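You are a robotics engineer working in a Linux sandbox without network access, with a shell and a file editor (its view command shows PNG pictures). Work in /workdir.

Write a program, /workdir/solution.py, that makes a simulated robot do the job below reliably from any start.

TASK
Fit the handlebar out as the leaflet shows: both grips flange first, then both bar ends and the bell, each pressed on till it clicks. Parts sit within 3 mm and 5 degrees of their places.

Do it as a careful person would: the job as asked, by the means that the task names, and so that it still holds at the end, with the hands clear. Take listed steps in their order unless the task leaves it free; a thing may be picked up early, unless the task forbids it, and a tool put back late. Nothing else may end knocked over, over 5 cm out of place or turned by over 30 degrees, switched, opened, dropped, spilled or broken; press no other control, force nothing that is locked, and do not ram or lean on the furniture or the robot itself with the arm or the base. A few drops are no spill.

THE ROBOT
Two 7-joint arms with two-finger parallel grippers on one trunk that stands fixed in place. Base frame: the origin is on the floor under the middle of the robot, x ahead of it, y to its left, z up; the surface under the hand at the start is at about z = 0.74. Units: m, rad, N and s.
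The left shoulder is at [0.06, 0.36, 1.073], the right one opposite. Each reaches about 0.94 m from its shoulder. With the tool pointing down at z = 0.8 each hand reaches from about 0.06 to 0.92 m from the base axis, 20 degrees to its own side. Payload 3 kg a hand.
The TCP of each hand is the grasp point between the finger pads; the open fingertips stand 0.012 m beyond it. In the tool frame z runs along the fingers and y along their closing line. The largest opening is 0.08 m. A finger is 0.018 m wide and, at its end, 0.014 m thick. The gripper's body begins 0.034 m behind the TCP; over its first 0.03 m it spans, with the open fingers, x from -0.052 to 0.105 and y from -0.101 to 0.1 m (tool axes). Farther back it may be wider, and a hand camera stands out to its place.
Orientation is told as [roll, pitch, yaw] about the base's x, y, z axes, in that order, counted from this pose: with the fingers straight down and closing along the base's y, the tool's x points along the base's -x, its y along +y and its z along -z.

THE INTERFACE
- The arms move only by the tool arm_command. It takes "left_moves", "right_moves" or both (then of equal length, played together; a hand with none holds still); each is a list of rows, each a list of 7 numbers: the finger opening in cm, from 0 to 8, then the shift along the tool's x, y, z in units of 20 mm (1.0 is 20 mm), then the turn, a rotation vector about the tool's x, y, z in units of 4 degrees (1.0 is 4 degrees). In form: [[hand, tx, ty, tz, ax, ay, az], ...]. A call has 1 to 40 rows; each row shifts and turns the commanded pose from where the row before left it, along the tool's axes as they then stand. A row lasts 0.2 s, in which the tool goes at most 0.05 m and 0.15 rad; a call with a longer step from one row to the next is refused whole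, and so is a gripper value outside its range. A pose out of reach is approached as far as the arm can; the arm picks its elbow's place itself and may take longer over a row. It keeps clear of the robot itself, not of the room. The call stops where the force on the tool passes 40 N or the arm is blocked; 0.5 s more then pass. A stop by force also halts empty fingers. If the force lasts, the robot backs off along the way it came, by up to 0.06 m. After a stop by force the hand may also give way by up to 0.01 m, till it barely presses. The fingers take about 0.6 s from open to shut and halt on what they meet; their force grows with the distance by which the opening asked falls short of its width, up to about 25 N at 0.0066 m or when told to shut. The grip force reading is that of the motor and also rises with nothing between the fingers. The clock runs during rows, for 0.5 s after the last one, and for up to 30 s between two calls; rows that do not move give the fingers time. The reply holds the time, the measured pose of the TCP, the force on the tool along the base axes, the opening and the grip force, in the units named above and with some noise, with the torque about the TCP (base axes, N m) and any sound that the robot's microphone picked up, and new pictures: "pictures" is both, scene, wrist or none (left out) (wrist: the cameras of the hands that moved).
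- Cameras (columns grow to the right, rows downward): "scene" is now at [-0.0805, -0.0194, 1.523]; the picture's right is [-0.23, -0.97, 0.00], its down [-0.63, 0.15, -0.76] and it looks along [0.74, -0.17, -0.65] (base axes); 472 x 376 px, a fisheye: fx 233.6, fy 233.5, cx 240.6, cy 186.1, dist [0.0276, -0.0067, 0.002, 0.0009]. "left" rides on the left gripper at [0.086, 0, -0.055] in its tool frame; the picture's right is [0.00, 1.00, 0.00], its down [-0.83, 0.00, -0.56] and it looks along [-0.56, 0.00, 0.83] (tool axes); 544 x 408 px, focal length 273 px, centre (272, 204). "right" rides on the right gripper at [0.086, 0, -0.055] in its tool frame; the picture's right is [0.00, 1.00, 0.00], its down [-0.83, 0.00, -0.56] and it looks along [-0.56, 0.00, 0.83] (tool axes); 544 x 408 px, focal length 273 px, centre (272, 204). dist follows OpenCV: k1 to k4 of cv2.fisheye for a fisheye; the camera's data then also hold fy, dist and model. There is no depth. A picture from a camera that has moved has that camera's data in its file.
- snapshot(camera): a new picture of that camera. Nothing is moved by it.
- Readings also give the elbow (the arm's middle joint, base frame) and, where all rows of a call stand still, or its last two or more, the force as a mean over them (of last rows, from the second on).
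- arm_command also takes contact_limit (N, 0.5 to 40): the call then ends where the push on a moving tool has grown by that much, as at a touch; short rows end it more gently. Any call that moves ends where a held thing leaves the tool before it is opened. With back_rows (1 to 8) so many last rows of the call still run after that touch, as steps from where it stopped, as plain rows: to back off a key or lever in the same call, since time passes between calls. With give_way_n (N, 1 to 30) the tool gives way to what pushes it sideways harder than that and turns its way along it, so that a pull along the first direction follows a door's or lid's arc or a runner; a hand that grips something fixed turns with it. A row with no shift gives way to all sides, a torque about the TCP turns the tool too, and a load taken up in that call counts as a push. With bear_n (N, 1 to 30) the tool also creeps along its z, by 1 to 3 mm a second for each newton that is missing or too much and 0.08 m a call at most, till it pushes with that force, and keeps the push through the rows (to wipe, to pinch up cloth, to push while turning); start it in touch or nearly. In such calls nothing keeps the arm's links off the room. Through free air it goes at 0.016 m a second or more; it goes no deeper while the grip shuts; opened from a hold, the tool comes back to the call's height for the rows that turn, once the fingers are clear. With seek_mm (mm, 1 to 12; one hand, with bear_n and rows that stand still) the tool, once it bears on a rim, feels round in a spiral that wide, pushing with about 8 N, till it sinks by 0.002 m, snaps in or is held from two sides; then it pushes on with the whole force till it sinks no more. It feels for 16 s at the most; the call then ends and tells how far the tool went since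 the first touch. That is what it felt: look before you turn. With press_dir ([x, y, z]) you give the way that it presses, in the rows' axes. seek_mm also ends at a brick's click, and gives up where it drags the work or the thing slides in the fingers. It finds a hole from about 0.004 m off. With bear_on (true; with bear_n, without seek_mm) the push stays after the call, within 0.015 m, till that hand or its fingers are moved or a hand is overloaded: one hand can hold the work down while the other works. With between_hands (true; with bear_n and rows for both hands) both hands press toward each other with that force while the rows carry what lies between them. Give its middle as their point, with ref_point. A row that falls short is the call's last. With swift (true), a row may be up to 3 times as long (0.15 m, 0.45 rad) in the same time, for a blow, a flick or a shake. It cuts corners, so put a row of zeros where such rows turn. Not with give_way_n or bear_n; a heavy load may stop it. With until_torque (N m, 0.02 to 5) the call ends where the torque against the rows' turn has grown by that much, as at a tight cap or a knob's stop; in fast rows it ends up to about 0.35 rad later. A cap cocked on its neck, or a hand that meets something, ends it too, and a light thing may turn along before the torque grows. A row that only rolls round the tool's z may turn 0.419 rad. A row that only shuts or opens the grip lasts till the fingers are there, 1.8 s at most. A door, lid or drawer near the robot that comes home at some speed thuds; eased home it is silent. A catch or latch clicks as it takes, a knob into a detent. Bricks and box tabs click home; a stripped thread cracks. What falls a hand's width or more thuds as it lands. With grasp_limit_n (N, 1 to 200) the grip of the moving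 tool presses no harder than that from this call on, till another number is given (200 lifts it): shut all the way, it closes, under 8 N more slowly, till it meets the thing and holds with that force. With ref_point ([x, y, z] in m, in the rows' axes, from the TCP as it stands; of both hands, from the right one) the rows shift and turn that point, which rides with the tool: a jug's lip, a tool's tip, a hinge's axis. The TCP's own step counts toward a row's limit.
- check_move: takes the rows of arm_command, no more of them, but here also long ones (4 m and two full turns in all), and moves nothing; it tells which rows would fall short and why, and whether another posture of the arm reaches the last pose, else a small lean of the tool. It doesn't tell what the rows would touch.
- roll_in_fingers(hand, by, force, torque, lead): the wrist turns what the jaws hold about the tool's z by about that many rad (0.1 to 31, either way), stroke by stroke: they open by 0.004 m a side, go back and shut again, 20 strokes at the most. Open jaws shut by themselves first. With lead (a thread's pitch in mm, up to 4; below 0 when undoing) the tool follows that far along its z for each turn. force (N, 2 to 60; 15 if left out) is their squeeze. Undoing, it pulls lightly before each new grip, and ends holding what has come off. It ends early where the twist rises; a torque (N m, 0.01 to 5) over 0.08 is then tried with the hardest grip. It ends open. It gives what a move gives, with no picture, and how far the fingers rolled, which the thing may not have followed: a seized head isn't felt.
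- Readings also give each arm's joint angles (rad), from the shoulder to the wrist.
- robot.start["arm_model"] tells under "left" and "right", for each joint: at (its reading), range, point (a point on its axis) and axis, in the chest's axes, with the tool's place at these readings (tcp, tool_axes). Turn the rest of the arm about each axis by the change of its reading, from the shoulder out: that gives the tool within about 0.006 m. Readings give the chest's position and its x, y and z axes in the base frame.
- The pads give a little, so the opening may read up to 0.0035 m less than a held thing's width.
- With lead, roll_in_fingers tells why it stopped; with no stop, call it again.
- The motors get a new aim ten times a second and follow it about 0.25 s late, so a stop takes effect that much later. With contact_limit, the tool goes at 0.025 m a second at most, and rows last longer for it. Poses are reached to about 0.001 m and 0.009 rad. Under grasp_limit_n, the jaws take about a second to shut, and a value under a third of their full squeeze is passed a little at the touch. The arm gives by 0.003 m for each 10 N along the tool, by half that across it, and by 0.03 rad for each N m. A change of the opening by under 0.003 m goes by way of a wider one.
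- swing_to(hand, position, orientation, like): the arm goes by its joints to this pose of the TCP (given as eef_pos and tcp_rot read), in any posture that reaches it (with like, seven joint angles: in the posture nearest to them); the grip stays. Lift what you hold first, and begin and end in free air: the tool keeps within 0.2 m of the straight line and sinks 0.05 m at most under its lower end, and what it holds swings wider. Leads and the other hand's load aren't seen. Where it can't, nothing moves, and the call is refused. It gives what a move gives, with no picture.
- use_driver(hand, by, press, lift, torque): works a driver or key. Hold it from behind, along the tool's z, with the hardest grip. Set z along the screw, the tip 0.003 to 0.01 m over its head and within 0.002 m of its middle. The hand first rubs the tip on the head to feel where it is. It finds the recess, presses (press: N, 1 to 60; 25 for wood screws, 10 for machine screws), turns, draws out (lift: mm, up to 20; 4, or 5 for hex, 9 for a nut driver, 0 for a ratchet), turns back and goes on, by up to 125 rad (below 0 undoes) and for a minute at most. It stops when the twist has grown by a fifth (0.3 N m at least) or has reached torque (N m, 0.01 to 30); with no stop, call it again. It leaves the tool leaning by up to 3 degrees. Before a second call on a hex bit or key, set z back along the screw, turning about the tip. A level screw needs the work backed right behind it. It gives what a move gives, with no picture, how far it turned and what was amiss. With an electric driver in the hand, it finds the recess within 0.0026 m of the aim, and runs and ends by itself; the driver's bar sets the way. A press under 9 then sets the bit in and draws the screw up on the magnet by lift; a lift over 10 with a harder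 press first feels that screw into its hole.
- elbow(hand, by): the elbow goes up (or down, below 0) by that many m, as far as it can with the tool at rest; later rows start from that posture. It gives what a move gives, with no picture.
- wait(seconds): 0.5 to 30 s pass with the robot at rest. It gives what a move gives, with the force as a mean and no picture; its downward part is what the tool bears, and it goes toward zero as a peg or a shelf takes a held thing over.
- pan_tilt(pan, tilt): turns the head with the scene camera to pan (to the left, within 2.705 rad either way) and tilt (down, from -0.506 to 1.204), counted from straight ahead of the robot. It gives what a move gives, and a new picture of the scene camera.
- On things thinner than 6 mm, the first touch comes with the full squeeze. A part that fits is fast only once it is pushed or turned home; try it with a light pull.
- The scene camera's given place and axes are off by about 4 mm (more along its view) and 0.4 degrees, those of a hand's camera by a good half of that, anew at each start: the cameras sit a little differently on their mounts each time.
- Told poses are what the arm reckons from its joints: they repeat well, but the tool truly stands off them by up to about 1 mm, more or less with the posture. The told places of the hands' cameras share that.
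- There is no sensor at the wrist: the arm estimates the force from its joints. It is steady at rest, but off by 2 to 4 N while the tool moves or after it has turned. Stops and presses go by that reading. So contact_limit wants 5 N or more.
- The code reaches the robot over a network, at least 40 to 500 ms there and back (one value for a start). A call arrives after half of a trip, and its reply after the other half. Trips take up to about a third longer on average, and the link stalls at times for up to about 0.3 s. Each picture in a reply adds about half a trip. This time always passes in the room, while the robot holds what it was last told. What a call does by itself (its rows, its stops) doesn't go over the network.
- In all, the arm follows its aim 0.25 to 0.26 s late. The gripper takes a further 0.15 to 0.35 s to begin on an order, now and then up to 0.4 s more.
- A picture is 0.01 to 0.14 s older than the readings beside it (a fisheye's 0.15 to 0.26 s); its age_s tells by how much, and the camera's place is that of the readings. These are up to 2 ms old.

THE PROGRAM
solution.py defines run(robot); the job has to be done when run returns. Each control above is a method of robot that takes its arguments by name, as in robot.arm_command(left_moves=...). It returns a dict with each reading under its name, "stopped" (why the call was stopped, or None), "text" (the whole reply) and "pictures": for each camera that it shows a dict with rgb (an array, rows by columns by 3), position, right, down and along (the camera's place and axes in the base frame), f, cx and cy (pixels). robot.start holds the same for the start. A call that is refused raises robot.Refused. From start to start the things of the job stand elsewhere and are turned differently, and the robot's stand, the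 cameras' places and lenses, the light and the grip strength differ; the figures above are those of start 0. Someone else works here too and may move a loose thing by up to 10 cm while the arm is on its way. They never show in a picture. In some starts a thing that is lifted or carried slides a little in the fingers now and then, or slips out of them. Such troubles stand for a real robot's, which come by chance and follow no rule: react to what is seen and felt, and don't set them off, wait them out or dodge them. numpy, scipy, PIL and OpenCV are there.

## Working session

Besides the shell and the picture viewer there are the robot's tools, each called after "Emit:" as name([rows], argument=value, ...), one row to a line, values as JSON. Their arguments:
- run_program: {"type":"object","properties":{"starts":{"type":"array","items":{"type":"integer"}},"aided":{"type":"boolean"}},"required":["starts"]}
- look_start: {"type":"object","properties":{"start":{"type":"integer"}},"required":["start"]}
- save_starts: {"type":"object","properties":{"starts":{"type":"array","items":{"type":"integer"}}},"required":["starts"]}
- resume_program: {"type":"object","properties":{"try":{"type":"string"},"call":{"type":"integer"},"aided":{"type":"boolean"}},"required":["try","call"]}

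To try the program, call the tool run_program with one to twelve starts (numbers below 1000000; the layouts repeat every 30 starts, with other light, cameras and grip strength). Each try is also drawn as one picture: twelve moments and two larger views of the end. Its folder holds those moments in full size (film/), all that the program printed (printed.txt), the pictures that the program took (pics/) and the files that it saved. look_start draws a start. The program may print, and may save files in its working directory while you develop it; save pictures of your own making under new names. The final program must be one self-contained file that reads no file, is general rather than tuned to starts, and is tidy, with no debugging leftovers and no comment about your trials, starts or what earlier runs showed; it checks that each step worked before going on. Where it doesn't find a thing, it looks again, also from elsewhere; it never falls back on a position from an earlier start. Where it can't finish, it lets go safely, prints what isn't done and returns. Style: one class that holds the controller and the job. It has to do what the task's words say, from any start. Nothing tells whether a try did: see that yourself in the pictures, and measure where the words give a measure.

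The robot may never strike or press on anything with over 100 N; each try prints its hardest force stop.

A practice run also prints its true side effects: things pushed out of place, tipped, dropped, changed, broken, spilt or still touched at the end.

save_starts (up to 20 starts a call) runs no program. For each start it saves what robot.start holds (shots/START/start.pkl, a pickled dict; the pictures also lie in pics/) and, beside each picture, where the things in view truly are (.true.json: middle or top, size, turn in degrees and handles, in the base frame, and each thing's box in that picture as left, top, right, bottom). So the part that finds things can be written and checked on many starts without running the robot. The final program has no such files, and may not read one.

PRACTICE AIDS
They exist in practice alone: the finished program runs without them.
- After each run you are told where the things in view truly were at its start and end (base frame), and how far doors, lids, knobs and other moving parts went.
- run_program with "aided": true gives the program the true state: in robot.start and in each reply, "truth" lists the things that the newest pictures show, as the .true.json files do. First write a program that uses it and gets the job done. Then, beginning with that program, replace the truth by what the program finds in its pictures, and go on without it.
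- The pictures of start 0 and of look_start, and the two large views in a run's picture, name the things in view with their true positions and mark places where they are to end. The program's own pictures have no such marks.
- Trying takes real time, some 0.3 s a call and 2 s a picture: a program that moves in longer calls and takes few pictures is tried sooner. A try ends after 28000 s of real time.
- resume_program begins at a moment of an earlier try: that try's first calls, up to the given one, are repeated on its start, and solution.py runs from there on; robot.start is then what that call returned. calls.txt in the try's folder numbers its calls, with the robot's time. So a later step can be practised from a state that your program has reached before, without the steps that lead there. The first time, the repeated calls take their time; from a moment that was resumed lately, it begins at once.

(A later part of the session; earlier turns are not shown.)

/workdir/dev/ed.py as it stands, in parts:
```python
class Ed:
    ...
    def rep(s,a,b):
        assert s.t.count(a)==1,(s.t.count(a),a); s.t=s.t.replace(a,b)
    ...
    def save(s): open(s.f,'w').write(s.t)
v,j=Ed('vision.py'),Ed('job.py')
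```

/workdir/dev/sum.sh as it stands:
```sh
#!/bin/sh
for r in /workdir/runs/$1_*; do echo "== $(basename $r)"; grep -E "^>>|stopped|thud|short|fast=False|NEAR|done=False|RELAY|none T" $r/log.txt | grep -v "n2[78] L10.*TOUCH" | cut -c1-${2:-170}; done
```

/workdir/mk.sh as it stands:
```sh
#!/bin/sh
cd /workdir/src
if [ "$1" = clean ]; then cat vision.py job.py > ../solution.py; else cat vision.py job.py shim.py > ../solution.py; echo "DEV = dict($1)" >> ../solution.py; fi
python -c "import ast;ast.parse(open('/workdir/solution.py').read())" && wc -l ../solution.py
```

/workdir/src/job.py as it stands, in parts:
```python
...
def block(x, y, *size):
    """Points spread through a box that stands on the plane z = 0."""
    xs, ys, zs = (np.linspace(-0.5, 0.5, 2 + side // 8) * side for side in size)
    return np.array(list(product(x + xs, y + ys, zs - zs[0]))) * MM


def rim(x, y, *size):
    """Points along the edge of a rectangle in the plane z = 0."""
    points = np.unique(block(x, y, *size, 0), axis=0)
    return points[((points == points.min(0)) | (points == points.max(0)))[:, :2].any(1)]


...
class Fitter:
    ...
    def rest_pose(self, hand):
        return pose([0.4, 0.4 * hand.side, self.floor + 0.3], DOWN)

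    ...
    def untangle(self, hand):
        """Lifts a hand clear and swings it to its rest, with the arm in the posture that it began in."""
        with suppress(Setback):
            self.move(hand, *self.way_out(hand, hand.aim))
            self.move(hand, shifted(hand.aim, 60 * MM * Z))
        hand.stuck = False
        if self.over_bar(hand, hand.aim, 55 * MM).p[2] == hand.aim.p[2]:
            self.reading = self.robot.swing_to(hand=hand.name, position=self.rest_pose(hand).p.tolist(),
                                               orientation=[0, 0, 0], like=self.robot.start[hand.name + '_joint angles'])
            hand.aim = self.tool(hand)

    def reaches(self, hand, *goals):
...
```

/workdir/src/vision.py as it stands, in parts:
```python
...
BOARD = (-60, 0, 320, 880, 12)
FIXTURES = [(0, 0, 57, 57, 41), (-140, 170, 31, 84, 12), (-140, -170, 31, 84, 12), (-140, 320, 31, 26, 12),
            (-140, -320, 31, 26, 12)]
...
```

```bash
cd /workdir && sed -n 400,775p src/job.py
```

```text
            for other in known:
                hand = self.hands[int(other.p[1] < min(self.bar.p[1], 0) - 0.03)]
                yaw = (0, 0, -50, -100)[sweep] * DEGREE * hand.side
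                view = self.look_from(hand, self.overlook(hand, other.p, 0.205, yaw))
                self.loose = [thing for thing in self.loose if thing is not other]
                fits = [fit for fit in self.sightings(part, view) if min(self.doubts(fit), 3) <= sweep
                        and (fit.score > 0.58 or confirms(fit, other))]
                if fits:
                    return min(fits, key=lambda fit: np.linalg.norm(fit.p - other.p) - fit.score + self.doubts(fit))
        raise Setback(f'no {part.name} is to be seen')

    def see_loose(self, thing, view):
        """Updates the pose of a loose part from a new view, and from the earlier ones unless it has moved since."""
        part, view = thing.part, self.past_bar(view)
        others = resting_poses(part, thing.p + part.middle * thing.R[:, 2], self.ground(thing.p))
        fits = [locate_lying(part, guesses, view, 9 * MM, 1.5 * MM) for guesses in ([thing], others)]
        alone = max(fits, key=lambda fit: fit.score - 0.05 * (angle(fit.R[:, 2], thing.R[:, 2]) > 8 * DEGREE))
        joint = max((refine(part.model, start, thing.views + [view], (0.01, 0.3)) for start in fits + [thing]),
                    key=lambda fit: fit.score * colour_match(part, fit, view))
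        moved = joint.score * colour_match(part, joint, view) < alone.score - 0.12
        fit, views = (alone, [view]) if moved else (joint, thing.views + [view])
        if alone.score < 0.5:
            raise Setback(f'the {part.name} does not lie where it did')
        thing.p, thing.R, thing.views = fit.p, fit.R, views

    def see_held(self, hand, view):
        """Updates the pose of the part in the fingers; gives the view with that part in the way."""
        part, clear = hand.part, self.past_bar(view)
        fit = refine(part.model, chain(view.tool, hand.held), [clear], (0.005, 0.1))
        if fit.score < 0.6:
            guesses = [chain(view.tool, chain(pose([0, 0, 0], turn(pitch * DEGREE * Y)), hand.held))
                       for pitch in range(-40, 41, 4)]
            found = locate(part.model, guesses, clear, 15 * MM, 1.5 * MM, view.tool.R.T[[0, 2]], (0.005, 0.1))
            fit = max(fit, found, key=lambda fit: fit.score)
        if fit.score < 0.5:
            raise Setback(f'the {part.name} is not seen clearly in the fingers')
        hand.held = chain(inverse(view.tool), fit)
        return behind(view, part.model, fit)

    def has_slid(self, hand):
        """Looks whether the part still sits in the fingers as it did, and learns its new pose if not."""
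        view, before, model = self.look(hand), hand.held, hand.part.model
        self.see_held(hand, view)
        old, new = (refine(model, chain(view.tool, held), [self.past_bar(view)], FIXED, NARROW[-1:])
                    for held in (before, hand.held))
        if new.score < old.score + 0.12:
            hand.held = before
        return np.linalg.norm(hand.held.p - before.p + hand.part.tip * (hand.held.R - before.R)[:, 2]) > 0.7 * MM

    def see_bar(self, views):
        """Updates the pose of the bar, which has some play in its socket."""
        model, foot, upright = self.assembly(), self.bar.p - STEM * self.bar.R[:, 2], frame(Z, self.bar.R[:, 0])
        turns = [upright @ turn(np.array([tilt, 0, yaw]) * DEGREE)
                 for tilt, yaw in product(np.arange(-3, 3.1, 0.75), (-1.5, 0, 1.5))]
        guesses = [pose(foot + STEM * R[:, 2], R) for R in turns]
        spread = (0.005, 0.03)
        fit = best_fit(model, [self.bar] + [locate(model, guesses, view, 9 * MM, 1.5 * MM, spread=spread)
                                            for view in views], views, spread)
        self.bar_lost = fit.score < 0.5 or abs(fit.p[2] - self.bar.p[2]) > 7 * MM
        if self.bar_lost:
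            raise Setback('the handlebar is not seen clearly')
        self.bar, self.floor = fit, (self.floor + fit.p[2] - BAR_HEIGHT) / 2

    def sight(self, hand, place, tool):
        """Views of a site from both sides, with the hand over it and turned as it is for the press."""
        part, seat = place.part, chain(self.bar, place.seat)
        focus = seat.p + (part.tip - part.travel + 35 * MM) * seat.R[:, 2]
        top = place.seat.p[2] + underside(part, -place.seat.R[:, 2])
        for side, look in ((-1, self.look_from), (1, self.look)):
            over = focus - frame(-Z, tool.R[:, 0]) @ [25 * MM, side * 55 * MM, 0]
            stand = within_reach(hand.side, pose([*over[:2], tool.p[2] + 48 * MM], tool.R), 0.7, 20)
            yield look(hand, self.over_bar(hand, stand, top + 18 * MM))

    def inspect(self, place):
        """Looks at a site and notes whether it is done; gives the pose of the part that is on it, if one is."""
        part, views = place.part, list(self.sight(place.hand, place, place.tool))
        seat, clear = chain(self.bar, place.seat), [self.past_bar(view) for view in views]
        guesses = [shifted(seat, -back * seat.R[:, 2]) for back in np.arange(0, part.travel, 6 * MM)]
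        starts = [seat] + [locate(part.model, guesses, view, 9 * MM, 1.5 * MM) for view in clear]
        fit = best_fit(part.model, starts, clear, (0.005, 0.1))
        off = chain(inverse(seat), fit)
        if fit.score < 0.42 or np.linalg.norm(off.p[:2]) > 9 * MM or angle(off.R[:, 2], Z) > 10 * DEGREE:
            place.done = place.fast
            return None
        self.see_bar([behind(view, part.model, fit) for view in views])
        seat = chain(self.bar, place.seat)
        seated = refine(part.model, seat, clear, (MM, 0.02), NARROW)
        if place.fast and seated.score > fit.score - 0.1:
            fit = seated
        off = chain(inverse(seat), fit)
        place.done = place.fast and np.linalg.norm(off.p) < 3 * MM and angle(off.R[:, 2], Z) < 5 * DEGREE
        fit.part, fit.views = part, clear
        return fit

    # Planning

    def board(self):
        """The frame on the board under the bar's foot, with its x away from the robot."""
        foot = self.bar.p - STEM * self.bar.R[:, 2]
        return pose([*foot[:2], self.floor], frame(Z, self.bar.R[:, 0]))

    def ground(self, point):
        """The height of the board under a point, or of the table beside it."""
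        board, (middle, size) = self.board(), np.split(np.array(BOARD) * MM, [2])
        return self.floor - size[2] * (abs(((point - board.p) @ board.R)[:2] - middle) > size[:2] / 2 + 5 * MM).any()

    def above_ground(self, tool, opening):
        """The tool pose, raised if need be to keep the hand off the ground."""
        return shifted(tool, max(self.ground(tool.p) + 4 * MM - lowest(tool, opening), 0) * Z)

    def obstacles(self, without=None):
        """Points on all that a hand has to keep off."""
        board, fixed = self.board(), np.vstack([rim(*BOARD[:4]), *(block(*fixture) for fixture in FIXTURES)])
        return np.vstack([surface(self.assembly(), self.bar), board.p + fixed @ board.R.T, *self.bumps,
                          *(surface(other.part.model, other) for other in self.loose if other is not without)])

    def best_tool(self, hand, target, held, opening, obstacles, floor, run_up=0.0):
        """The easiest tool pose, and its cost, at which the part is on the target and the hand is clear."""
        best, least = None, np.inf
        options = [(max(awkwardness(hand.side, at) for at in (tool, shifted(tool, -run_up * target.R[:, 2]))), tool)
                   for tool in tools_round(target, held)]
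        for cost, tool in sorted(options, key=lambda option: option[0]):
            if cost >= least:
                break
            cost += crowding(clearance(tool, opening, obstacles, floor))
            if cost < least:
                best, least = tool, cost
        return best, least

    def grasps(self, thing, holds):
        """The ways to take hold of a part where it lies, the easiest first."""
        part, around, found = thing.part, self.obstacles(thing), []
        floor = min(self.ground(thing.p), thing.p[2] - underside(part, thing.R[:, 2]))
        for hand, (held, cost) in product(self.hands, holds):
            grasp, more = self.best_tool(hand, thing, held, part.width + 12 * MM, around, floor)
            if grasp:
                found.append(Record(hand=hand, held=held, grasp=grasp, tool=None, cost=cost + more))
        return sorted(found, key=lambda plan: plan.cost)

    def plan(self, thing, place, may_lay_down):
        """The grasp that best serves to press a part on, with the tool pose for that, or else to lay it down anew."""
        part, seat, around = place.part, chain(self.bar, place.seat), self.obstacles(thing)
        plans = self.grasps(thing, firm_holds(part))[:40]
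        for plan in plans:
            plan.tool, more = self.best_tool(plan.hand, seat, plan.held, part.width + 12 * MM, around, self.floor,
                                             part.travel)
            plan.cost += more
        plans, detour = [plan for plan in plans if plan.tool], 7 + 5 * place.layings
        plan = self.first_in_reach([plan for plan in plans if plan.cost < detour])
        if not plan:
            others = self.grasps(thing, loose_holds(part)) if may_lay_down else []
            for other in others:
                other.cost += detour + laying(part, other.held)[0]
            plan = self.first_in_reach([plan for plan in plans if plan.cost >= detour] + others)
        if not plan:
            raise Setback(f'there is no way to take hold of the {part.name}')
        return plan

    def first_in_reach(self, plans):
        return next((plan for plan in sorted(plans, key=lambda plan: plan.cost)[:12]
                     if self.reaches(plan.hand, plan.grasp, plan.tool or plan.grasp)), None)

    def is_clear(self, hand, corners):
        """Whether the hand and what it holds can go through these poses and keep off everything."""
        part, around = hand.part, self.obstacles()
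        for tool in (step for a, b in zip(corners, corners[1:]) for step in route(hand.side, a, b, 0.015)):
            at = chain(tool, hand.held)
            core = at.p + (part.middle + np.linspace(-0.5, 0.5, 12)[:, None] * part.length) * at.R[:, 2]
            room = min(np.linalg.norm(core[:, None] - around, axis=2).min() - part.width / 2 - 4 * MM,
                       clearance(tool, part.width, around, self.floor))
            if room < 8 * MM or awkwardness(hand.side, tool) == np.inf:
                return False
        return True

    def lay_tool(self, hand):
        """The tool pose that lays the held part on a free spot, where it can only roll along the board."""
        board, around, options = self.board(), self.obstacles(), []
        level = laying(hand.part, hand.held)[1]
        for x, y, yaw in product((-0.14, -0.125), (0, -0.05, 0.05), np.arange(0, 360, 15) * DEGREE):
            spot = chain(board, pose([x, y, 0], turn(yaw * Z)))
            tool = chain(spot, level)
            room = np.linalg.norm((around - spot.p)[:, :2], axis=1).min() - hand.part.length / 2
            options.append((awkwardness(hand.side, tool) + crowding(min(room / 3, clearance(tool, 0.06, around, 0)))
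                            + 4 * abs(tool.R[0, 1]) + 4 * hand.side * tool.R[1, 2], tool))
        for cost, tool in sorted(options, key=lambda option: option[0])[:30]:
            if cost < np.inf and self.reaches(hand, tool):
                return tool
        raise Setback(f'there is no room to lay the {hand.part.name} down')

    # The steps of the job

    def note_bump(self, hand):
        """Counts the places just ahead of the fingertips as obstacles from now on."""
        tool = self.tool(hand)
        tips = np.outer((-1, 1), Y) * (self.gap(hand) / 2 + 7 * MM) + 13 * MM * Z
        self.bumps.append(tool.p + tips @ tool.R.T)

    def approach(self, thing, place, may_lay_down):
        """Sights the site, then brings a hand over the part till its pose is sure; gives the plan."""
        for _ in range(3):
            plan, axis = self.plan(thing, place, may_lay_down), thing.R[:, 2]
            plan.hand.opening = 0.08
            if plan.tool and may_lay_down:
                self.see_bar(list(self.sight(plan.hand, place, plan.tool)))
            self.see_loose(thing, self.look_from(plan.hand, backed(plan.grasp, 45 * MM)))
            if angle(axis, thing.R[:, 2]) < 8 * DEGREE:
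                return plan
        raise Setback(f'the {place.part.name} does not lie still')

    def take(self, thing, place, may_lay_down):
        """Shuts a hand on a part; gives the plan for it."""
        plan = self.approach(thing, place, may_lay_down)
        hand, part = plan.hand, place.part
        hand.opening = part.width + 12 * MM
        grasp = self.above_ground(tool_for(thing, plan.held, plan.grasp), hand.opening)
        self.move(hand, backed(grasp, 32 * MM), rest=2)
        if not self.feel(hand, grasp):
            self.note_bump(hand)
            raise Setback(f'the hand met something beside the {part.name}')
        close = self.past_bar(self.look(hand))
        fit = refine(part.model, thing, thing.views + [close], (0.005, 0.1))
        if refine(part.model, fit, [close], (0.002, 0.03), (3, 2, 1.5)).score < 0.45:
            raise Setback(f'the {part.name} is not between the fingers')
        self.settle(hand, self.above_ground(tool_for(fit, plan.held, grasp), hand.opening))
        self.set_fingers(hand, 0.0)
        if not -9 * MM < self.gap(hand) - part.width < 3 * MM:
            raise Setback(f'the fingers did not shut on the {part.name}')
        hand.part, hand.held, hand.docked = part, chain(inverse(self.tool(hand)), fit), True
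        self.loose = [other for other in self.loose if other is not thing]
        return plan

    def lift(self, hand):
        """Draws the gripped part off what it lies on."""
        if not self.feel(hand, backed(hand.aim, 20 * MM), limit=10):
            self.note_bump(hand)
            raise Setback(f'the {hand.part.name} does not come free')
        hand.docked = False

    def carry(self, hand, goal):
        """Takes the held part to the goal, no higher than need be; gives the view from there."""
        lifted = backed(hand.aim, 30 * MM)
        ways = [[lifted, goal], [lifted, pose([lifted.p[0], *goal.p[1:]], goal.R), goal]]
        corners = next((way for way in ways if self.is_clear(hand, way)), self.way(hand, hand.aim, goal))
        self.move(hand, *corners, stride=0.015, rest=1, pictures='wrist')
        return self.view(hand)

    def line_up(self, hand, place, tool):
        """Brings the held part to just short of its site, and a little aside once it has missed twice."""
        part, seat = hand.part, chain(self.bar, place.seat)
        aside = turn(2.4 * place.misses * Z) @ X * 1.2 * MM * (place.misses > 1)
        far, near = (chain(seat, pose(aside - (part.travel + short * MM) * Z, np.eye(3))) for short in (40, 7))
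        self.see_held(hand, self.carry(hand, tool_for(far, hand.held, tool)))
        for _ in range(4):
            home = tool_for(seat, hand.held, tool)
            if awkwardness(hand.side, home) + crowding(clearance(home, part.width, self.obstacles(), 0)) == np.inf:
                raise Setback(f'the {part.name} sits askew in the fingers')
            self.settle(hand, tool_for(near, hand.held, tool))
            if not self.has_slid(hand):
                return
        raise Setback(f'the {part.name} does not stay put in the fingers')

    def press(self, hand, place):
        """Pushes the held part along its axis till it clicks, or else draws it off; tells whether it is fast."""
        part, seat = hand.part, chain(self.bar, place.seat)
        axis = seat.R[:, 2]

        def to_go():
            return (seat.p - chain(self.tool(hand), hand.held).p) @ axis

        home = shifted(hand.aim, to_go() * axis)
        place.hand, place.tool, hand.docked, self.clicked = hand, home, True, False
        if to_go() < part.travel or self.feel(hand, shifted(home, (5 * MM - part.travel) * axis), 1.5 * MM, 9):
            self.feel(hand, shifted(home, -3 * MM * axis), limit=10)
            for _ in range(100):
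                most = PRESS if to_go() < 9 * MM else 10
                if self.clicked or self.resistance(hand, axis) > most or to_go() < -12 * MM:
                    break
                self.move(hand, shifted(hand.aim, 1.5 * MM * axis), rest=2)
        place.fast = self.clicked or not self.feel(hand, shifted(home, -(part.travel + 7 * MM) * axis), limit=12)
        hand.docked = place.fast
        place.misses += not place.fast
        return place.fast

    def lay_down(self, hand):
        """Lowers what the hand holds onto the board."""
        with suppress(Setback):
            self.see_held(hand, self.look(hand, *self.way_out(hand, hand.aim)))
        tool = self.lay_tool(hand)
        self.travel(hand, shifted(tool, 30 * MM * Z))
        self.feel(hand, shifted(tool, -min(10 * MM, lowest(tool, 0.08) - self.floor - 3 * MM) * Z), 2 * MM, 6)

    def let_go(self, hand):
        """Opens the hand and draws it back; a part that is not on the bar is noted as lying below."""
        if hand.part and not hand.docked:
            below = pose([*hand.aim.p[:2], self.floor + hand.part.width / 2], hand.aim.R @ hand.held.R)
            self.loose.append(Record(p=below.p, R=below.R, part=hand.part, score=1.0))
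        hand.part, hand.docked = None, False
        self.move(hand, self.tool(hand))
        self.set_fingers(hand, min(self.gap(hand) + 20 * MM, 0.08))
        self.move(hand, backed(hand.aim, 40 * MM), stride=0.01)

    def free_hands(self):
        """Safely lets go of whatever a hand still holds."""
        for hand in self.hands:
            if hand.stuck and not hand.docked:
                self.untangle(hand)
            if hand.part and not hand.docked and self.gap(hand) > 5 * MM:
                self.lay_down(hand)
            if hand.opening == 0:
                self.let_go(hand)

    def attempt(self, place):
        """Takes the work at a site one stage further. The next attempt lets go and inspects the outcome."""
        self.free_hands()
        if self.bar_lost:
            self.bar_lost = not any(self.find_bar(self.look_about(sweep)) for sweep in range(3))
        on_site = self.inspect(place) if place.tool else None
        if place.done:
            return
        thing = on_site or self.find(place)
        self.missed.append(thing)
        plan = self.take(thing, place, may_lay_down=not on_site)
        self.missed.pop()
        hand = plan.hand
        if not on_site:
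            self.lift(hand)
        if not plan.tool:
            place.layings += 1
            return
        for retry in range(3):
            if retry:
                self.see_bar([self.see_held(hand, view) for view in self.sight(hand, place, place.tool)])
            if retry or not on_site:
                self.line_up(hand, place, plan.tool)
            if self.press(hand, place):
                return
        raise Setback('it did not click')

    def persist(self, name, step, finished, tries):
        """Repeats a step till it is finished, in spite of setbacks; tells whether it is."""
        for _ in range(tries):
            try:
                step()
            except (Setback, self.robot.Refused) as setback:
                print(f'{name}: {setback}')
            if finished():
                return True
        return False

    def get_bearings(self):
        """Calibrates the cameras and finds the bar and the parts."""
        for nearer in (0, 0.1, 0.2):
            views = [self.calibrate_camera(hand, nearer) for hand in self.hands]
            if all(hand.mount for hand in self.hands) and self.find_bar(views):
                self.survey(views)
                return
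        raise Setback('the handlebar is not to be seen')

    def withdraw(self):
        self.free_hands()
        for hand in self.hands:
            self.park(hand)

    def run(self):
        """Does the sites in their order, going on only from one that is done."""
        if self.persist('start', self.get_bearings, lambda: self.bar, 2):
            for place in self.sites:
                if not self.persist(place.name, lambda: self.attempt(place), lambda: place.done, 14):
                    break
        self.persist('end', self.withdraw, lambda: all(self.parked(hand) for hand in self.hands), 3)
        undone = [place.name for place in self.sites if not place.done]
        print('Not done: ' + ', '.join(undone) if undone else 'All five parts are on.')


def run(robot):
    Fitter(robot).run()
```

```bash
cd /workdir && cat src/shim.py; cat dev/ed.py
```

```text
# ---- development shim
import pickle, time, traceback, sys
np.set_printoptions(precision=1, suppress=True, linewidth=220)
_print = print
_log = open('log.txt', 'w')
def log(*a): _print(*a, file=_log, flush=True)
def print(*a): _print(*[str(x)[:110] for x in a]); log('>>', *a)
def fmt(a):
    z = a.R[:, 2]
    return f"{a.p*1000} t{angle(z,Z)/DEGREE:.1f} y{np.arctan2(z[1],z[0])/DEGREE:.1f}" + (f" s{a.score:.2f}" if hasattr(a, 'score') else '')
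class Spy:
    def __init__(s, robot): s._r = robot; s.start = robot.start; s.Refused = robot.Refused; s.n = 0; s.truth = robot.start.get('truth', [])
    def __getattr__(s, k):
        f = getattr(s._r, k)
        def call(**a):
            r = f(**a); s.n += 1
            if r.get('pictures'): s.truth = r.get('truth', [])
            if k == 'check_move':
                if 'short' in r['text']: log(f'#{s.n} check', r['text'][:150])
                return r
            hs = [h for h in ('left', 'right') if h + '_moves' in a or a.get('hand') == h]
            ex = [l for l in r['text'].split('\n') if not l.startswith(('left_', 'right_', 'chest', 'head ', 'time_s', 'pictures', 'left joints allow', 'right joints allow', 'stops so far'))]
            for h in hs:
                log(f"#{s.n} t{r['time_s']:.0f} {h[0]} n{len(a.get(h+'_moves',[]))}{' L%g'%a['contact_limit'] if 'contact_limit' in a else ''}{' pic' if r.get('pictures') else ''}", np.array(r[h + '_eef_pos']) * 1000, np.degrees(r[h + '_tcp_rot']), 'F', r[h + '_wrist_force'], f"g{r[h+'_finger_gap']*1000:.1f}", (r['stopped'] or '').replace("the force on the tool changed by as much as was asked; the commanded pose now lies on the row's line, as far along as the tool got", 'TOUCH'), [e for e in ex if not e.startswith('stopped')] or '')
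            return r
        return call
def traced(name, show):
    f = getattr(Fitter, name)
    def g(self, *a, **k):
        t = time.process_time()
        try: r = f(self, *a, **k)
        except Setback as e:
            if not hasattr(e, 'told'): e.told = 1; log(f'  !! {name}: {e}')
            raise
        m = show(self, r, *a)
        if m is not None: log(f'  = {name} ({time.process_time()-t:.1f}s)', m)
        return r
    setattr(Fitter, name, g)
def tr(self, *names):
    return ' | '.join(f"{t['name'].split()[-1]} {np.array(t['centre'])*1000} t{t['tilt']}" for t in self.robot.truth if any(n in t['name'] for n in names))
def keep(self, v, hand):
    pickle.dump(dict(rgb=v.image.astype(np.uint8), camera=v.camera, f=v.f, centre=v.centre, tool=v.tool, gap=self.gap(hand), hand=hand.name, bar=self.bar, held=hand.held if hand.part else None,
                     part=hand.part and hand.part.name, done=[p.done for p in self.sites], floor=self.floor, truth=self.robot.truth), open(f'v{self.robot.n:03d}.pkl', 'wb'))
traced('view', lambda s, r, hand: keep(s, r, hand))
traced('find_bar', lambda s, r, *a: r and f'{s.bar.p*1000} {Rotation.from_matrix(s.bar.R).as_rotvec(degrees=True)} s{s.bar.score:.2f}')
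traced('see_bar', lambda s, r, *a: f'{s.bar.p*1000} {Rotation.from_matrix(s.bar.R).as_rotvec(degrees=True)} s{s.bar.score:.2f} T {tr(s,"silver")}')
traced('survey', lambda s, r, *a: '; '.join(f'{t.part.name} {fmt(t)}' for t in s.loose))
traced('sightings', lambda s, r, part, v: f'{part.name}: ' + '; '.join(fmt(t) for t in r) + ' T ' + tr(s, part.name))
traced('find', lambda s, r, *a: fmt(r))
traced('plan', lambda s, r, *a: r and f'{r.hand.name} held {fmt(r.held)} cost {r.cost:.2f} grasp {fmt(r.grasp)} yaw {heading(r.hand.side,r.grasp)[0]/DEGREE:.0f} ' + (f'tool {fmt(r.tool)} yaw {heading(r.hand.side,r.tool)[0]/DEGREE:.0f}' if r.tool else 'RELAY'))
traced('lay_tool', lambda s, r, h: f'{fmt(r)} part {fmt(chain(r, h.held))}')
traced('see_held', lambda s, r, hand, v: f'{fmt(hand.held)} s{_last[0].score:.2f} world {fmt(chain(v.tool,hand.held))} T {tr(s,hand.part.name)}')
traced('inspect', lambda s, r, p: f'{p.name} done={p.done} ' + (f'{fmt(r)} off {fmt(chain(inverse(chain(s.bar,p.seat)),r))}' if r else 'none') + ' T ' + tr(s, p.part.name))
traced('press', lambda s, r, h, p: f'{p.name} fast={r} clicked={s.clicked}')
traced('approach', lambda s, r, t, *a: fmt(t))
traced('has_slid', lambda s, r, h: f'{r} {fmt(h.held)}')
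traced('take', lambda s, r, *a: fmt(r.hand.held))
traced('lay_down', lambda s, r, *a: '')
_refine, _last = refine, [None]
def refine(*a, **k):
    _last[0] = _refine(*a, **k); return _last[0]
_move = Fitter.move
def move(self, hand, *goals, **k):
    if goals and self.bar and not hand.docked and 'contact_limit' not in k:
        path = [step for a, b in zip((hand.aim,) + goals, goals) for step in route(hand.side, a, b, 0.015)]
        pts = surface(self.assembly(), self.bar)
        room = [clearance(t, max(self.gap(hand), hand.opening), pts, 0) for t in path]
        if hand.part: room = [min(r, np.linalg.norm((surface(hand.part.model, chain(t, hand.held))[::3, None] - pts[::2]), axis=2).min()) if abs(t.p[0] - self.bar.p[0]) < 0.1 else r for r, t in zip(room, path)]
        if min(room) < 3 * MM and len(room) > 1: log(f'  NEAR {min(room)*1000:.1f} at {int(np.argmin(room))}/{len(room)}', sys._getframe(1).f_code.co_name, sys._getframe(2).f_code.co_name)
    if k.get('stride') == 0.015 and k.get('pictures') and hand.part:
        place = next(p for p in self.sites if not p.done)
        place.drops = getattr(place, 'drops', 0) + 1
        path = [step for a, b in zip((hand.aim,) + goals, goals) for step in route(hand.side, a, b, 0.015)]
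        log(f'  carry {len(goals)} corners {len(path)} rows')
        if place.drops <= DEV.get('drop', {}).get(place.part.name, 0):
            rng = np.random.default_rng(int(abs(hand.aim.p).sum() * 1e6))
            n = int(rng.uniform(0.2, 0.95) * min(len(path), 38))
            rows = self.rows(hand, path[:n + 2])
            for r in rows[hand.name + '_moves'][max(n - 2, 0):]: r[0] = 8
            log('  DROP'); self.reading = self.robot.arm_command(**rows); hand.aim = path[:n + 2][-1]
            self.set_fingers(hand, 0.0)
    return _move(self, hand, *goals, **k)
Fitter.move = move
_lu = Fitter.line_up
def line_up(self, hand, place, tool):
    _lu(self, hand, place, tool)
    if place.name in DEV.get('stuck', ()) and not hasattr(place, 'was'):
        place.was = hand.stuck = True; raise Setback('made stuck')
Fitter.line_up = line_up
def run(robot):
    F = Fitter(Spy(robot))
    for p in F.sites[:DEV.get('done', 0)]: p.done = p.fast = True
    F.run()
class Ed:
    def __init__(s,f): s.f='/workdir/src/'+f; s.t=open(s.f).read()
    def rep(s,a,b):
        assert s.t.count(a)==1,(s.t.count(a),a); s.t=s.t.replace(a,b)
    def span(s,start,end,new):
        a=s.t.index(start); b=s.t.index(end,a); s.t=s.t[:a]+new+s.t[b:]
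    def save(s): open(s.f,'w').write(s.t)
v,j=Ed('vision.py'),Ed('job.py')
```

```bash
cd /workdir && cat > tmp/e.py <<'EOF'
exec(open('/workdir/dev/ed.py').read())
j.rep("""            self.reading = self.robot.swing_to(hand=hand.name, position=self.rest_pose(hand).p.tolist(),
                                               orientation=[0, 0, 0], like=self.robot.start[hand.name + '_joint angles'])
""","""            self.reading = self.robot.swing_to(
                hand=hand.name, position=self.rest_pose(hand).p.tolist(), orientation=[0, 0, 0],
                like=self.robot.start[hand.name + '_joint angles'])
""")
j.rep("def rim(x, y, *size):","def border(x, y, *size):")
j.rep("np.vstack([rim(*BOARD[:4]), *(block(*fixture) for fixture in FIXTURES)])","np.vstack([border(*BOARD[:4]), *(block(*item) for item in FIXTURES)])")
j.save()
EOF
python tmp/e.py && ./mk.sh "" && awk 'length>120{print FILENAME": "FNR": "length}' src/job.py src/vision.py; python -m pyflakes --version 2>/dev/null
```

```text
1305 ../solution.py
```

Emit:
run_program(starts=[233,263,120,121,122,123,124,125,126,127,128,129], aided=true)

```text
start 233: the program ran to its end; ended at 333 s after 153 calls; force stops 0; side effects: none; picture: runs/027_start233/film.png
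truly, at the start (base frame, m): orange handlebar grip middle [0.586, 0.2, 0.775], turned -24.0 degrees; black bar end middle [0.586, 0.348, 0.775], turned -90.0 degrees; orange handlebar grip middle [0.586, -0.14, 0.775], turned -152.0 degrees; black bar end middle [0.586, -0.287, 0.775], turned -90.0 degrees; brass bell middle [0.488, 0.275, 0.761], turned 13.0 degrees; silver handlebar middle [0.726, 0.03, 0.828], turned -90.0 degrees; handlebar kit board middle [0.666, 0.03, 0.766], turned -90.0 degrees
truly, at the end (base frame, m): orange handlebar grip middle [0.725, 0.182, 0.877], turned 155.0 degrees; orange handlebar grip middle [0.727, -0.122, 0.877], turned 1.0 degrees; brass bell middle [0.726, 0.086, 0.911], turned -58.0 degrees
All five parts are on.

start 263: the program ran to its end; ended at 497 s after 231 calls; force stops 0; side effects: none; picture: runs/027_start263/film.png
truly, at the start (base frame, m): orange handlebar grip middle [0.586, 0.2, 0.775], turned -24.0 degrees; black bar end middle [0.586, 0.347, 0.775], turned -90.0 degrees; orange handlebar grip middle [0.586, -0.14, 0.775], turned -152.0 degrees; black bar end middle [0.586, -0.287, 0.775], turned -90.0 degrees; brass bell middle [0.488, 0.275, 0.761], turned 13.0 degrees; silver handlebar middle [0.726, 0.03, 0.828], turned -90.0 degrees
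truly, at the end (base frame, m): orange handlebar grip middle [0.726, 0.182, 0.877], turned 0.0 degrees; orange handlebar grip middle [0.726, -0.122, 0.877], turned 180.0 degrees; brass bell middle [0.726, 0.086, 0.911], turned -6.0 degrees
left grip: the grip has slipped out of the fingers
left grip: the left arm stopped in row 1 (left hand): the held thing left the tool; the commanded pose is now 
left grip: the grip has slipped out of the fingers
right grip: the grip does not lie where it did
right grip: the grip has slipped out of the fingers
right grip: the grip has slipped out of the fingers
right grip: the right arm stopped in row 1 (right hand): the held thing left the tool; the commanded pose is n
All five parts are on.

start 120: the program ran to its end; ended at 313 s after 148 calls; force stops 0; side effects: none; picture: runs/027_start120/film.png
truly, at the start (base frame, m): orange handlebar grip middle [0.486, 0.15, 0.775], turned -80.0 degrees; black bar end middle [0.486, 0.298, 0.775], turned -90.0 degrees; orange handlebar grip middle [0.486, -0.19, 0.775], turned -100.0 degrees; black bar end middle [0.486, -0.337, 0.775], turned -90.0 degrees; brass bell middle [0.417, 0.04, 0.768], turned 69.0 degrees; silver handlebar middle [0.626, -0.02, 0.828], turned -90.0 degrees; handlebar kit board middle [0.566, -0.02, 0.766], turned -90.0 degrees
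truly, at the end (base frame, m): orange handlebar grip middle [0.625, 0.132, 0.877], turned 3.0 degrees; orange handlebar grip middle [0.628, -0.172, 0.877], turned 180.0 degrees; black bar end middle [0.628, -0.229, 0.877], turned -53.0 degrees; brass bell middle [0.626, 0.036, 0.911], turned 59.0 degrees; white axle bolt pack middle [0.546, 0.65, 0.751], turned -86.0 degrees
All five parts are on.

start 121: the program ran to its end; ended at 316 s after 145 calls; force stops 0; side effects: none; picture: runs/027_start121/film.png
truly, at the start (base frame, m): orange handlebar grip middle [0.486, 0.2, 0.775], turned -73.0 degrees; black bar end middle [0.486, 0.348, 0.775], turned -90.0 degrees; orange handlebar grip middle [0.486, -0.14, 0.775], turned -106.0 degrees; black bar end middle [0.486, -0.287, 0.775], turned -90.0 degrees; brass bell middle [0.566, 0.339, 0.768], turned 174.0 degrees; silver handlebar middle [0.626, 0.03, 0.828], turned -90.0 degrees; handlebar kit board middle [0.566, 0.03, 0.766], turned -90.0 degrees; handlebar leaflet middle [0.966, -0.045, 0.873], turned -77.0 degrees
truly, at the end (base frame, m): orange handlebar grip middle [0.626, 0.182, 0.877], turned 26.0 degrees; orange handlebar grip middle [0.626, -0.122, 0.877], turned 180.0 degrees; black bar end middle [0.626, -0.179, 0.877], turned -93.0 degrees; brass bell middle [0.626, 0.086, 0.911], turned 144.0 degrees; grease pot middle [0.726, -0.505, 0.762], turned -100.0 degrees
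All five parts are on.

start 122: the program ran to its end; ended at 321 s after 147 calls; force stops 0; side effects: none; picture: runs/027_start122/film.png
truly, at the start (base frame, m): orange handlebar grip middle [0.586, 0.2, 0.775], turned -76.0 degrees; black bar end middle [0.586, 0.348, 0.775], turned -90.0 degrees; orange handlebar grip middle [0.586, -0.14, 0.775], turned -104.0 degrees; black bar end middle [0.586, -0.287, 0.775], turned -90.0 degrees; brass bell middle [0.602, 0.068, 0.768], turned 84.0 degrees; silver handlebar middle [0.726, 0.03, 0.828], turned -90.0 degrees; handlebar kit board middle [0.666, 0.03, 0.766], turned -90.0 degrees
truly, at the end (base frame, m): orange handlebar grip middle [0.725, 0.182, 0.877], turned 4.0 degrees; orange handlebar grip middle [0.728, -0.122, 0.877], turned 1.0 degrees; black bar end middle [0.728, -0.18, 0.877], turned 173.0 degrees; brass bell middle [0.726, 0.086, 0.911], turned 104.0 degrees
All five parts are on.

start 123: the program ran to its end; ended at 308 s after 154 calls; force stops 0; side effects: none; picture: runs/027_start123/film.png
truly, at the start (base frame, m): orange handlebar grip middle [0.586, 0.2, 0.775], turned -79.0 degrees; black bar end middle [0.586, 0.348, 0.775], turned -90.0 degrees; orange handlebar grip middle [0.586, -0.14, 0.775], turned -101.0 degrees; black bar end middle [0.586, -0.287, 0.775], turned -90.0 degrees; brass bell middle [0.534, 0.058, 0.768], turned -41.0 degrees; silver handlebar middle [0.726, 0.03, 0.828], turned -90.0 degrees
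truly, at the end (base frame, m): orange handlebar grip middle [0.726, 0.182, 0.877], turned 177.0 degrees; orange handlebar grip middle [0.726, -0.122, 0.877], turned 180.0 degrees; black bar end middle [0.726, -0.18, 0.877], turned 28.0 degrees; brass bell middle [0.726, 0.086, 0.911], turned -101.0 degrees
All five parts are on.

start 124: the program ran to its end; ended at 345 s after 153 calls; force stops 0; side effects: none; picture: runs/027_start124/film.png
truly, at the start (base frame, m): orange handlebar grip middle [0.636, 0.1, 0.775], turned -74.0 degrees; black bar end middle [0.636, 0.247, 0.775], turned -90.0 degrees; orange handlebar grip middle [0.636, -0.24, 0.775], turned -105.0 degrees; black bar end middle [0.636, -0.387, 0.775], turned -90.0 degrees; brass bell middle [0.699, 0.134, 0.768], turned -40.0 degrees; silver handlebar middle [0.776, -0.07, 0.828], turned -90.0 degrees
truly, at the end (base frame, m): orange handlebar grip middle [0.775, 0.082, 0.877], turned 176.0 degrees; orange handlebar grip middle [0.776, -0.222, 0.877], turned 1.0 degrees; black bar end middle [0.776, -0.279, 0.877], turned -25.0 degrees; brass bell middle [0.776, -0.014, 0.911], turned -50.0 degrees
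All five parts are on.

start 125: the program ran to its end; ended at 425 s after 189 calls; force stops 0; side effects: none; picture: runs/027_start125/film.png
truly, at the start (base frame, m): orange handlebar grip middle [0.486, 0.15, 0.775], turned -74.0 degrees; black bar end middle [0.486, 0.298, 0.775], turned -90.0 degrees; orange handlebar grip middle [0.486, -0.19, 0.775], turned -105.0 degrees; black bar end middle [0.486, -0.337, 0.775], turned -90.0 degrees; brass bell middle [0.557, 0.159, 0.768], turned 25.0 degrees; silver handlebar middle [0.626, -0.02, 0.828], turned -90.0 degrees
truly, at the end (base frame, m): orange handlebar grip middle [0.624, 0.132, 0.877], turned 3.0 degrees; black bar end middle [0.623, 0.19, 0.877], turned -166.0 degrees; orange handlebar grip middle [0.628, -0.172, 0.877], turned -179.0 degrees; brass bell middle [0.625, 0.036, 0.911], turned 66.0 degrees; white axle bolt pack middle [0.546, 0.65, 0.751], turned -86.0 degrees; paste pot middle [0.726, 0.515, 0.761], turned -100.0 degrees
right grip: the grip has slipped out of the fingers
bell: the bell has slipped out of the fingers
bell: the bell does not lie where it did
All five parts are on.

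start 126: the program ran to its end; ended at 388 s after 169 calls; force stops 0; side effects: none; picture: runs/027_start126/film.png
truly, at the start (base frame, m): orange handlebar grip middle [0.586, 0.15, 0.775], turned -73.0 degrees; black bar end middle [0.586, 0.298, 0.775], turned -90.0 degrees; orange handlebar grip middle [0.586, -0.19, 0.775], turned -106.0 degrees; black bar end middle [0.586, -0.337, 0.775], turned -90.0 degrees; brass bell middle [0.663, 0.257, 0.768], turned -167.0 degrees; silver handlebar middle [0.726, -0.02, 0.828], turned -90.0 degrees; handlebar kit board middle [0.666, -0.02, 0.766], turned -90.0 degrees
truly, at the end (base frame, m): orange handlebar grip middle [0.726, 0.132, 0.877], turned 177.0 degrees; orange handlebar grip middle [0.726, -0.172, 0.877], turned 178.0 degrees; black bar end middle [0.726, -0.229, 0.877], turned -158.0 degrees; brass bell middle [0.726, 0.036, 0.911], turned -154.0 degrees
bell: the bell does not lie where it did
All five parts are on.

start 127: the program ran to its end; ended at 330 s after 148 calls; force stops 0; side effects: none; picture: runs/027_start127/film.png
truly, at the start (base frame, m): orange handlebar grip middle [0.636, 0.2, 0.775], turned -74.0 degrees; black bar end middle [0.636, 0.348, 0.775], turned -90.0 degrees; orange handlebar grip middle [0.636, -0.14, 0.775], turned -105.0 degrees; black bar end middle [0.636, -0.287, 0.775], turned -90.0 degrees; brass bell middle [0.691, 0.235, 0.768], turned 6.0 degrees; silver handlebar middle [0.776, 0.03, 0.828], turned -90.0 degrees
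truly, at the end (base frame, m): orange handlebar grip middle [0.776, 0.182, 0.877], turned 172.0 degrees; orange handlebar grip middle [0.776, -0.122, 0.877], turned 0.0 degrees; black bar end middle [0.775, -0.18, 0.877], turned 9.0 degrees; brass bell middle [0.776, 0.086, 0.911], turned -34.0 degrees
All five parts are on.

start 128: the program ran to its end; ended at 326 s after 147 calls; force stops 0; side effects: none; picture: runs/027_start128/film.png
truly, at the start (base frame, m): orange handlebar grip middle [0.536, 0.25, 0.775], turned -73.0 degrees; black bar end middle [0.536, 0.398, 0.775], turned -90.0 degrees; orange handlebar grip middle [0.536, -0.09, 0.775], turned -106.0 degrees; black bar end middle [0.536, -0.237, 0.775], turned -90.0 degrees; brass bell middle [0.618, 0.229, 0.768], turned 174.0 degrees; silver handlebar middle [0.676, 0.08, 0.828], turned -90.0 degrees
truly, at the end (base frame, m): orange handlebar grip middle [0.676, 0.232, 0.877], turned 177.0 degrees; orange handlebar grip middle [0.677, -0.072, 0.877], turned 1.0 degrees; black bar end middle [0.677, -0.13, 0.877], turned 174.0 degrees; brass bell middle [0.676, 0.136, 0.911], turned 91.0 degrees
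All five parts are on.

start 129: the program ran to its end; ended at 360 s after 148 calls; force stops 0; side effects: none; picture: runs/027_start129/film.png
truly, at the start (base frame, m): orange handlebar grip middle [0.486, 0.15, 0.775], turned -73.0 degrees; black bar end middle [0.486, 0.298, 0.775], turned -90.0 degrees; orange handlebar grip middle [0.486, -0.19, 0.775], turned -106.0 degrees; black bar end middle [0.486, -0.337, 0.775], turned -90.0 degrees; brass bell middle [0.584, 0.219, 0.768], turned -29.0 degrees; silver handlebar middle [0.626, -0.02, 0.828], turned -90.0 degrees; handlebar kit board middle [0.566, -0.02, 0.766], turned -90.0 degrees
truly, at the end (base frame, m): orange handlebar grip middle [0.625, 0.132, 0.877], turned 173.0 degrees; orange handlebar grip middle [0.626, -0.172, 0.877], turned 172.0 degrees; black bar end middle [0.626, -0.23, 0.877], turned -89.0 degrees; brass bell middle [0.625, 0.036, 0.911], turned -120.0 degrees
All five parts are on.
```

```bash
cd /workdir && dev/sum.sh 027 200; cp -r src tmp/src_027
```

```text
== 027_start120
>> All five parts are on.
== 027_start121
#41 t97 r n5 L10 [ 484.3 -139.7  779.7] [-10.1   0.5  89.9] F [-0.4, -0.2, -0.4] g30.0 stopped in row 3 (right hand): TOUCH 
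#103 t228 r n3 L10 [ 625.7 -208.1  880. ] [ 0.   1.6 89.6] F [-0.9, 0.7, 0.1] g30.0 stopped in row 3 (right hand): TOUCH 
>> All five parts are on.
== 027_start122
>> All five parts are on.
== 027_start123
>> All five parts are on.
== 027_start124
>> All five parts are on.
== 027_start125
#41 t98 r n25 pic [ 475.7 -258.3  854.4] [-4.9  0.3 90.7] F [-0.1, -1.5, 0.5] g0.0 stopped in row 9 (right hand): the held thing left the tool; the commanded pose is now the measured one 
>> right grip: the grip has slipped out of the fingers
#145 t307 l n5 L10 [552.7 158.9 796.9] [ 0.2 -9.1 -0.3] F [-6.1, 4.0, 18.4] g0.0 stopped in row 5 (left hand): TOUCH 
>> bell: the bell has slipped out of the fingers
>> bell: the bell does not lie where it did
>> All five parts are on.
== 027_start126
>> bell: the bell does not lie where it did
>> All five parts are on.
== 027_start127
>> All five parts are on.
== 027_start128
>> All five parts are on.
== 027_start129
#107 t259 r n3 L10 [ 626.7 -258.   880. ] [ 0.1  1.7 90.1] F [0.5, 0.7, -1.4] g30.2 stopped in row 3 (right hand): TOUCH 
>> All five parts are on.
== 027_start233
>> All five parts are on.
== 027_start263
>> left grip: the grip has slipped out of the fingers
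#16 t40 l n1 [725.6 342.2 881.1] [  0.1   0.4 -89.8] F [1.2, -2.2, 1.1] g0.0 stopped in row 1 (left hand): the held thing left the tool; the commanded pose is now the measured one 
>> left grip: the left arm stopped in row 1 (left hand): the held thing left the tool; the commanded pose is now the measured one
#35 t77 l n7 pic [724.8 342.1 878. ] [ -0.4   0.3 -90.1] F [0.4, 0.9, 0.2] g0.0 stopped in row 7 (left hand): the held thing left the tool; the commanded pose is now the measured one 
>> left grip: the grip has slipped out of the fingers
>> right grip: the grip does not lie where it did
#88 t201 r n27 pic [ 699.7 -264.9  882. ] [ 0.5 -0.3 89.7] F [0.7, 0.0, -0.8] g0.0 stopped in row 26 (right hand): the held thing left the tool; the commanded pose is now the measured one ['heard: thu
>> right grip: the grip has slipped out of the fingers
>> right grip: the grip has slipped out of the fingers
#104 t234 r n1 [ 723.1 -280.5  882.7] [ 0.1  0.3 89.7] F [-2.0, 1.0, -1.6] g0.0 stopped in row 1 (right hand): the held thing left the tool; the commanded pose is now the measured one 
>> right grip: the right arm stopped in row 1 (right hand): the held thing left the tool; the commanded pose is now the measured one
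>> All five parts are on.
```

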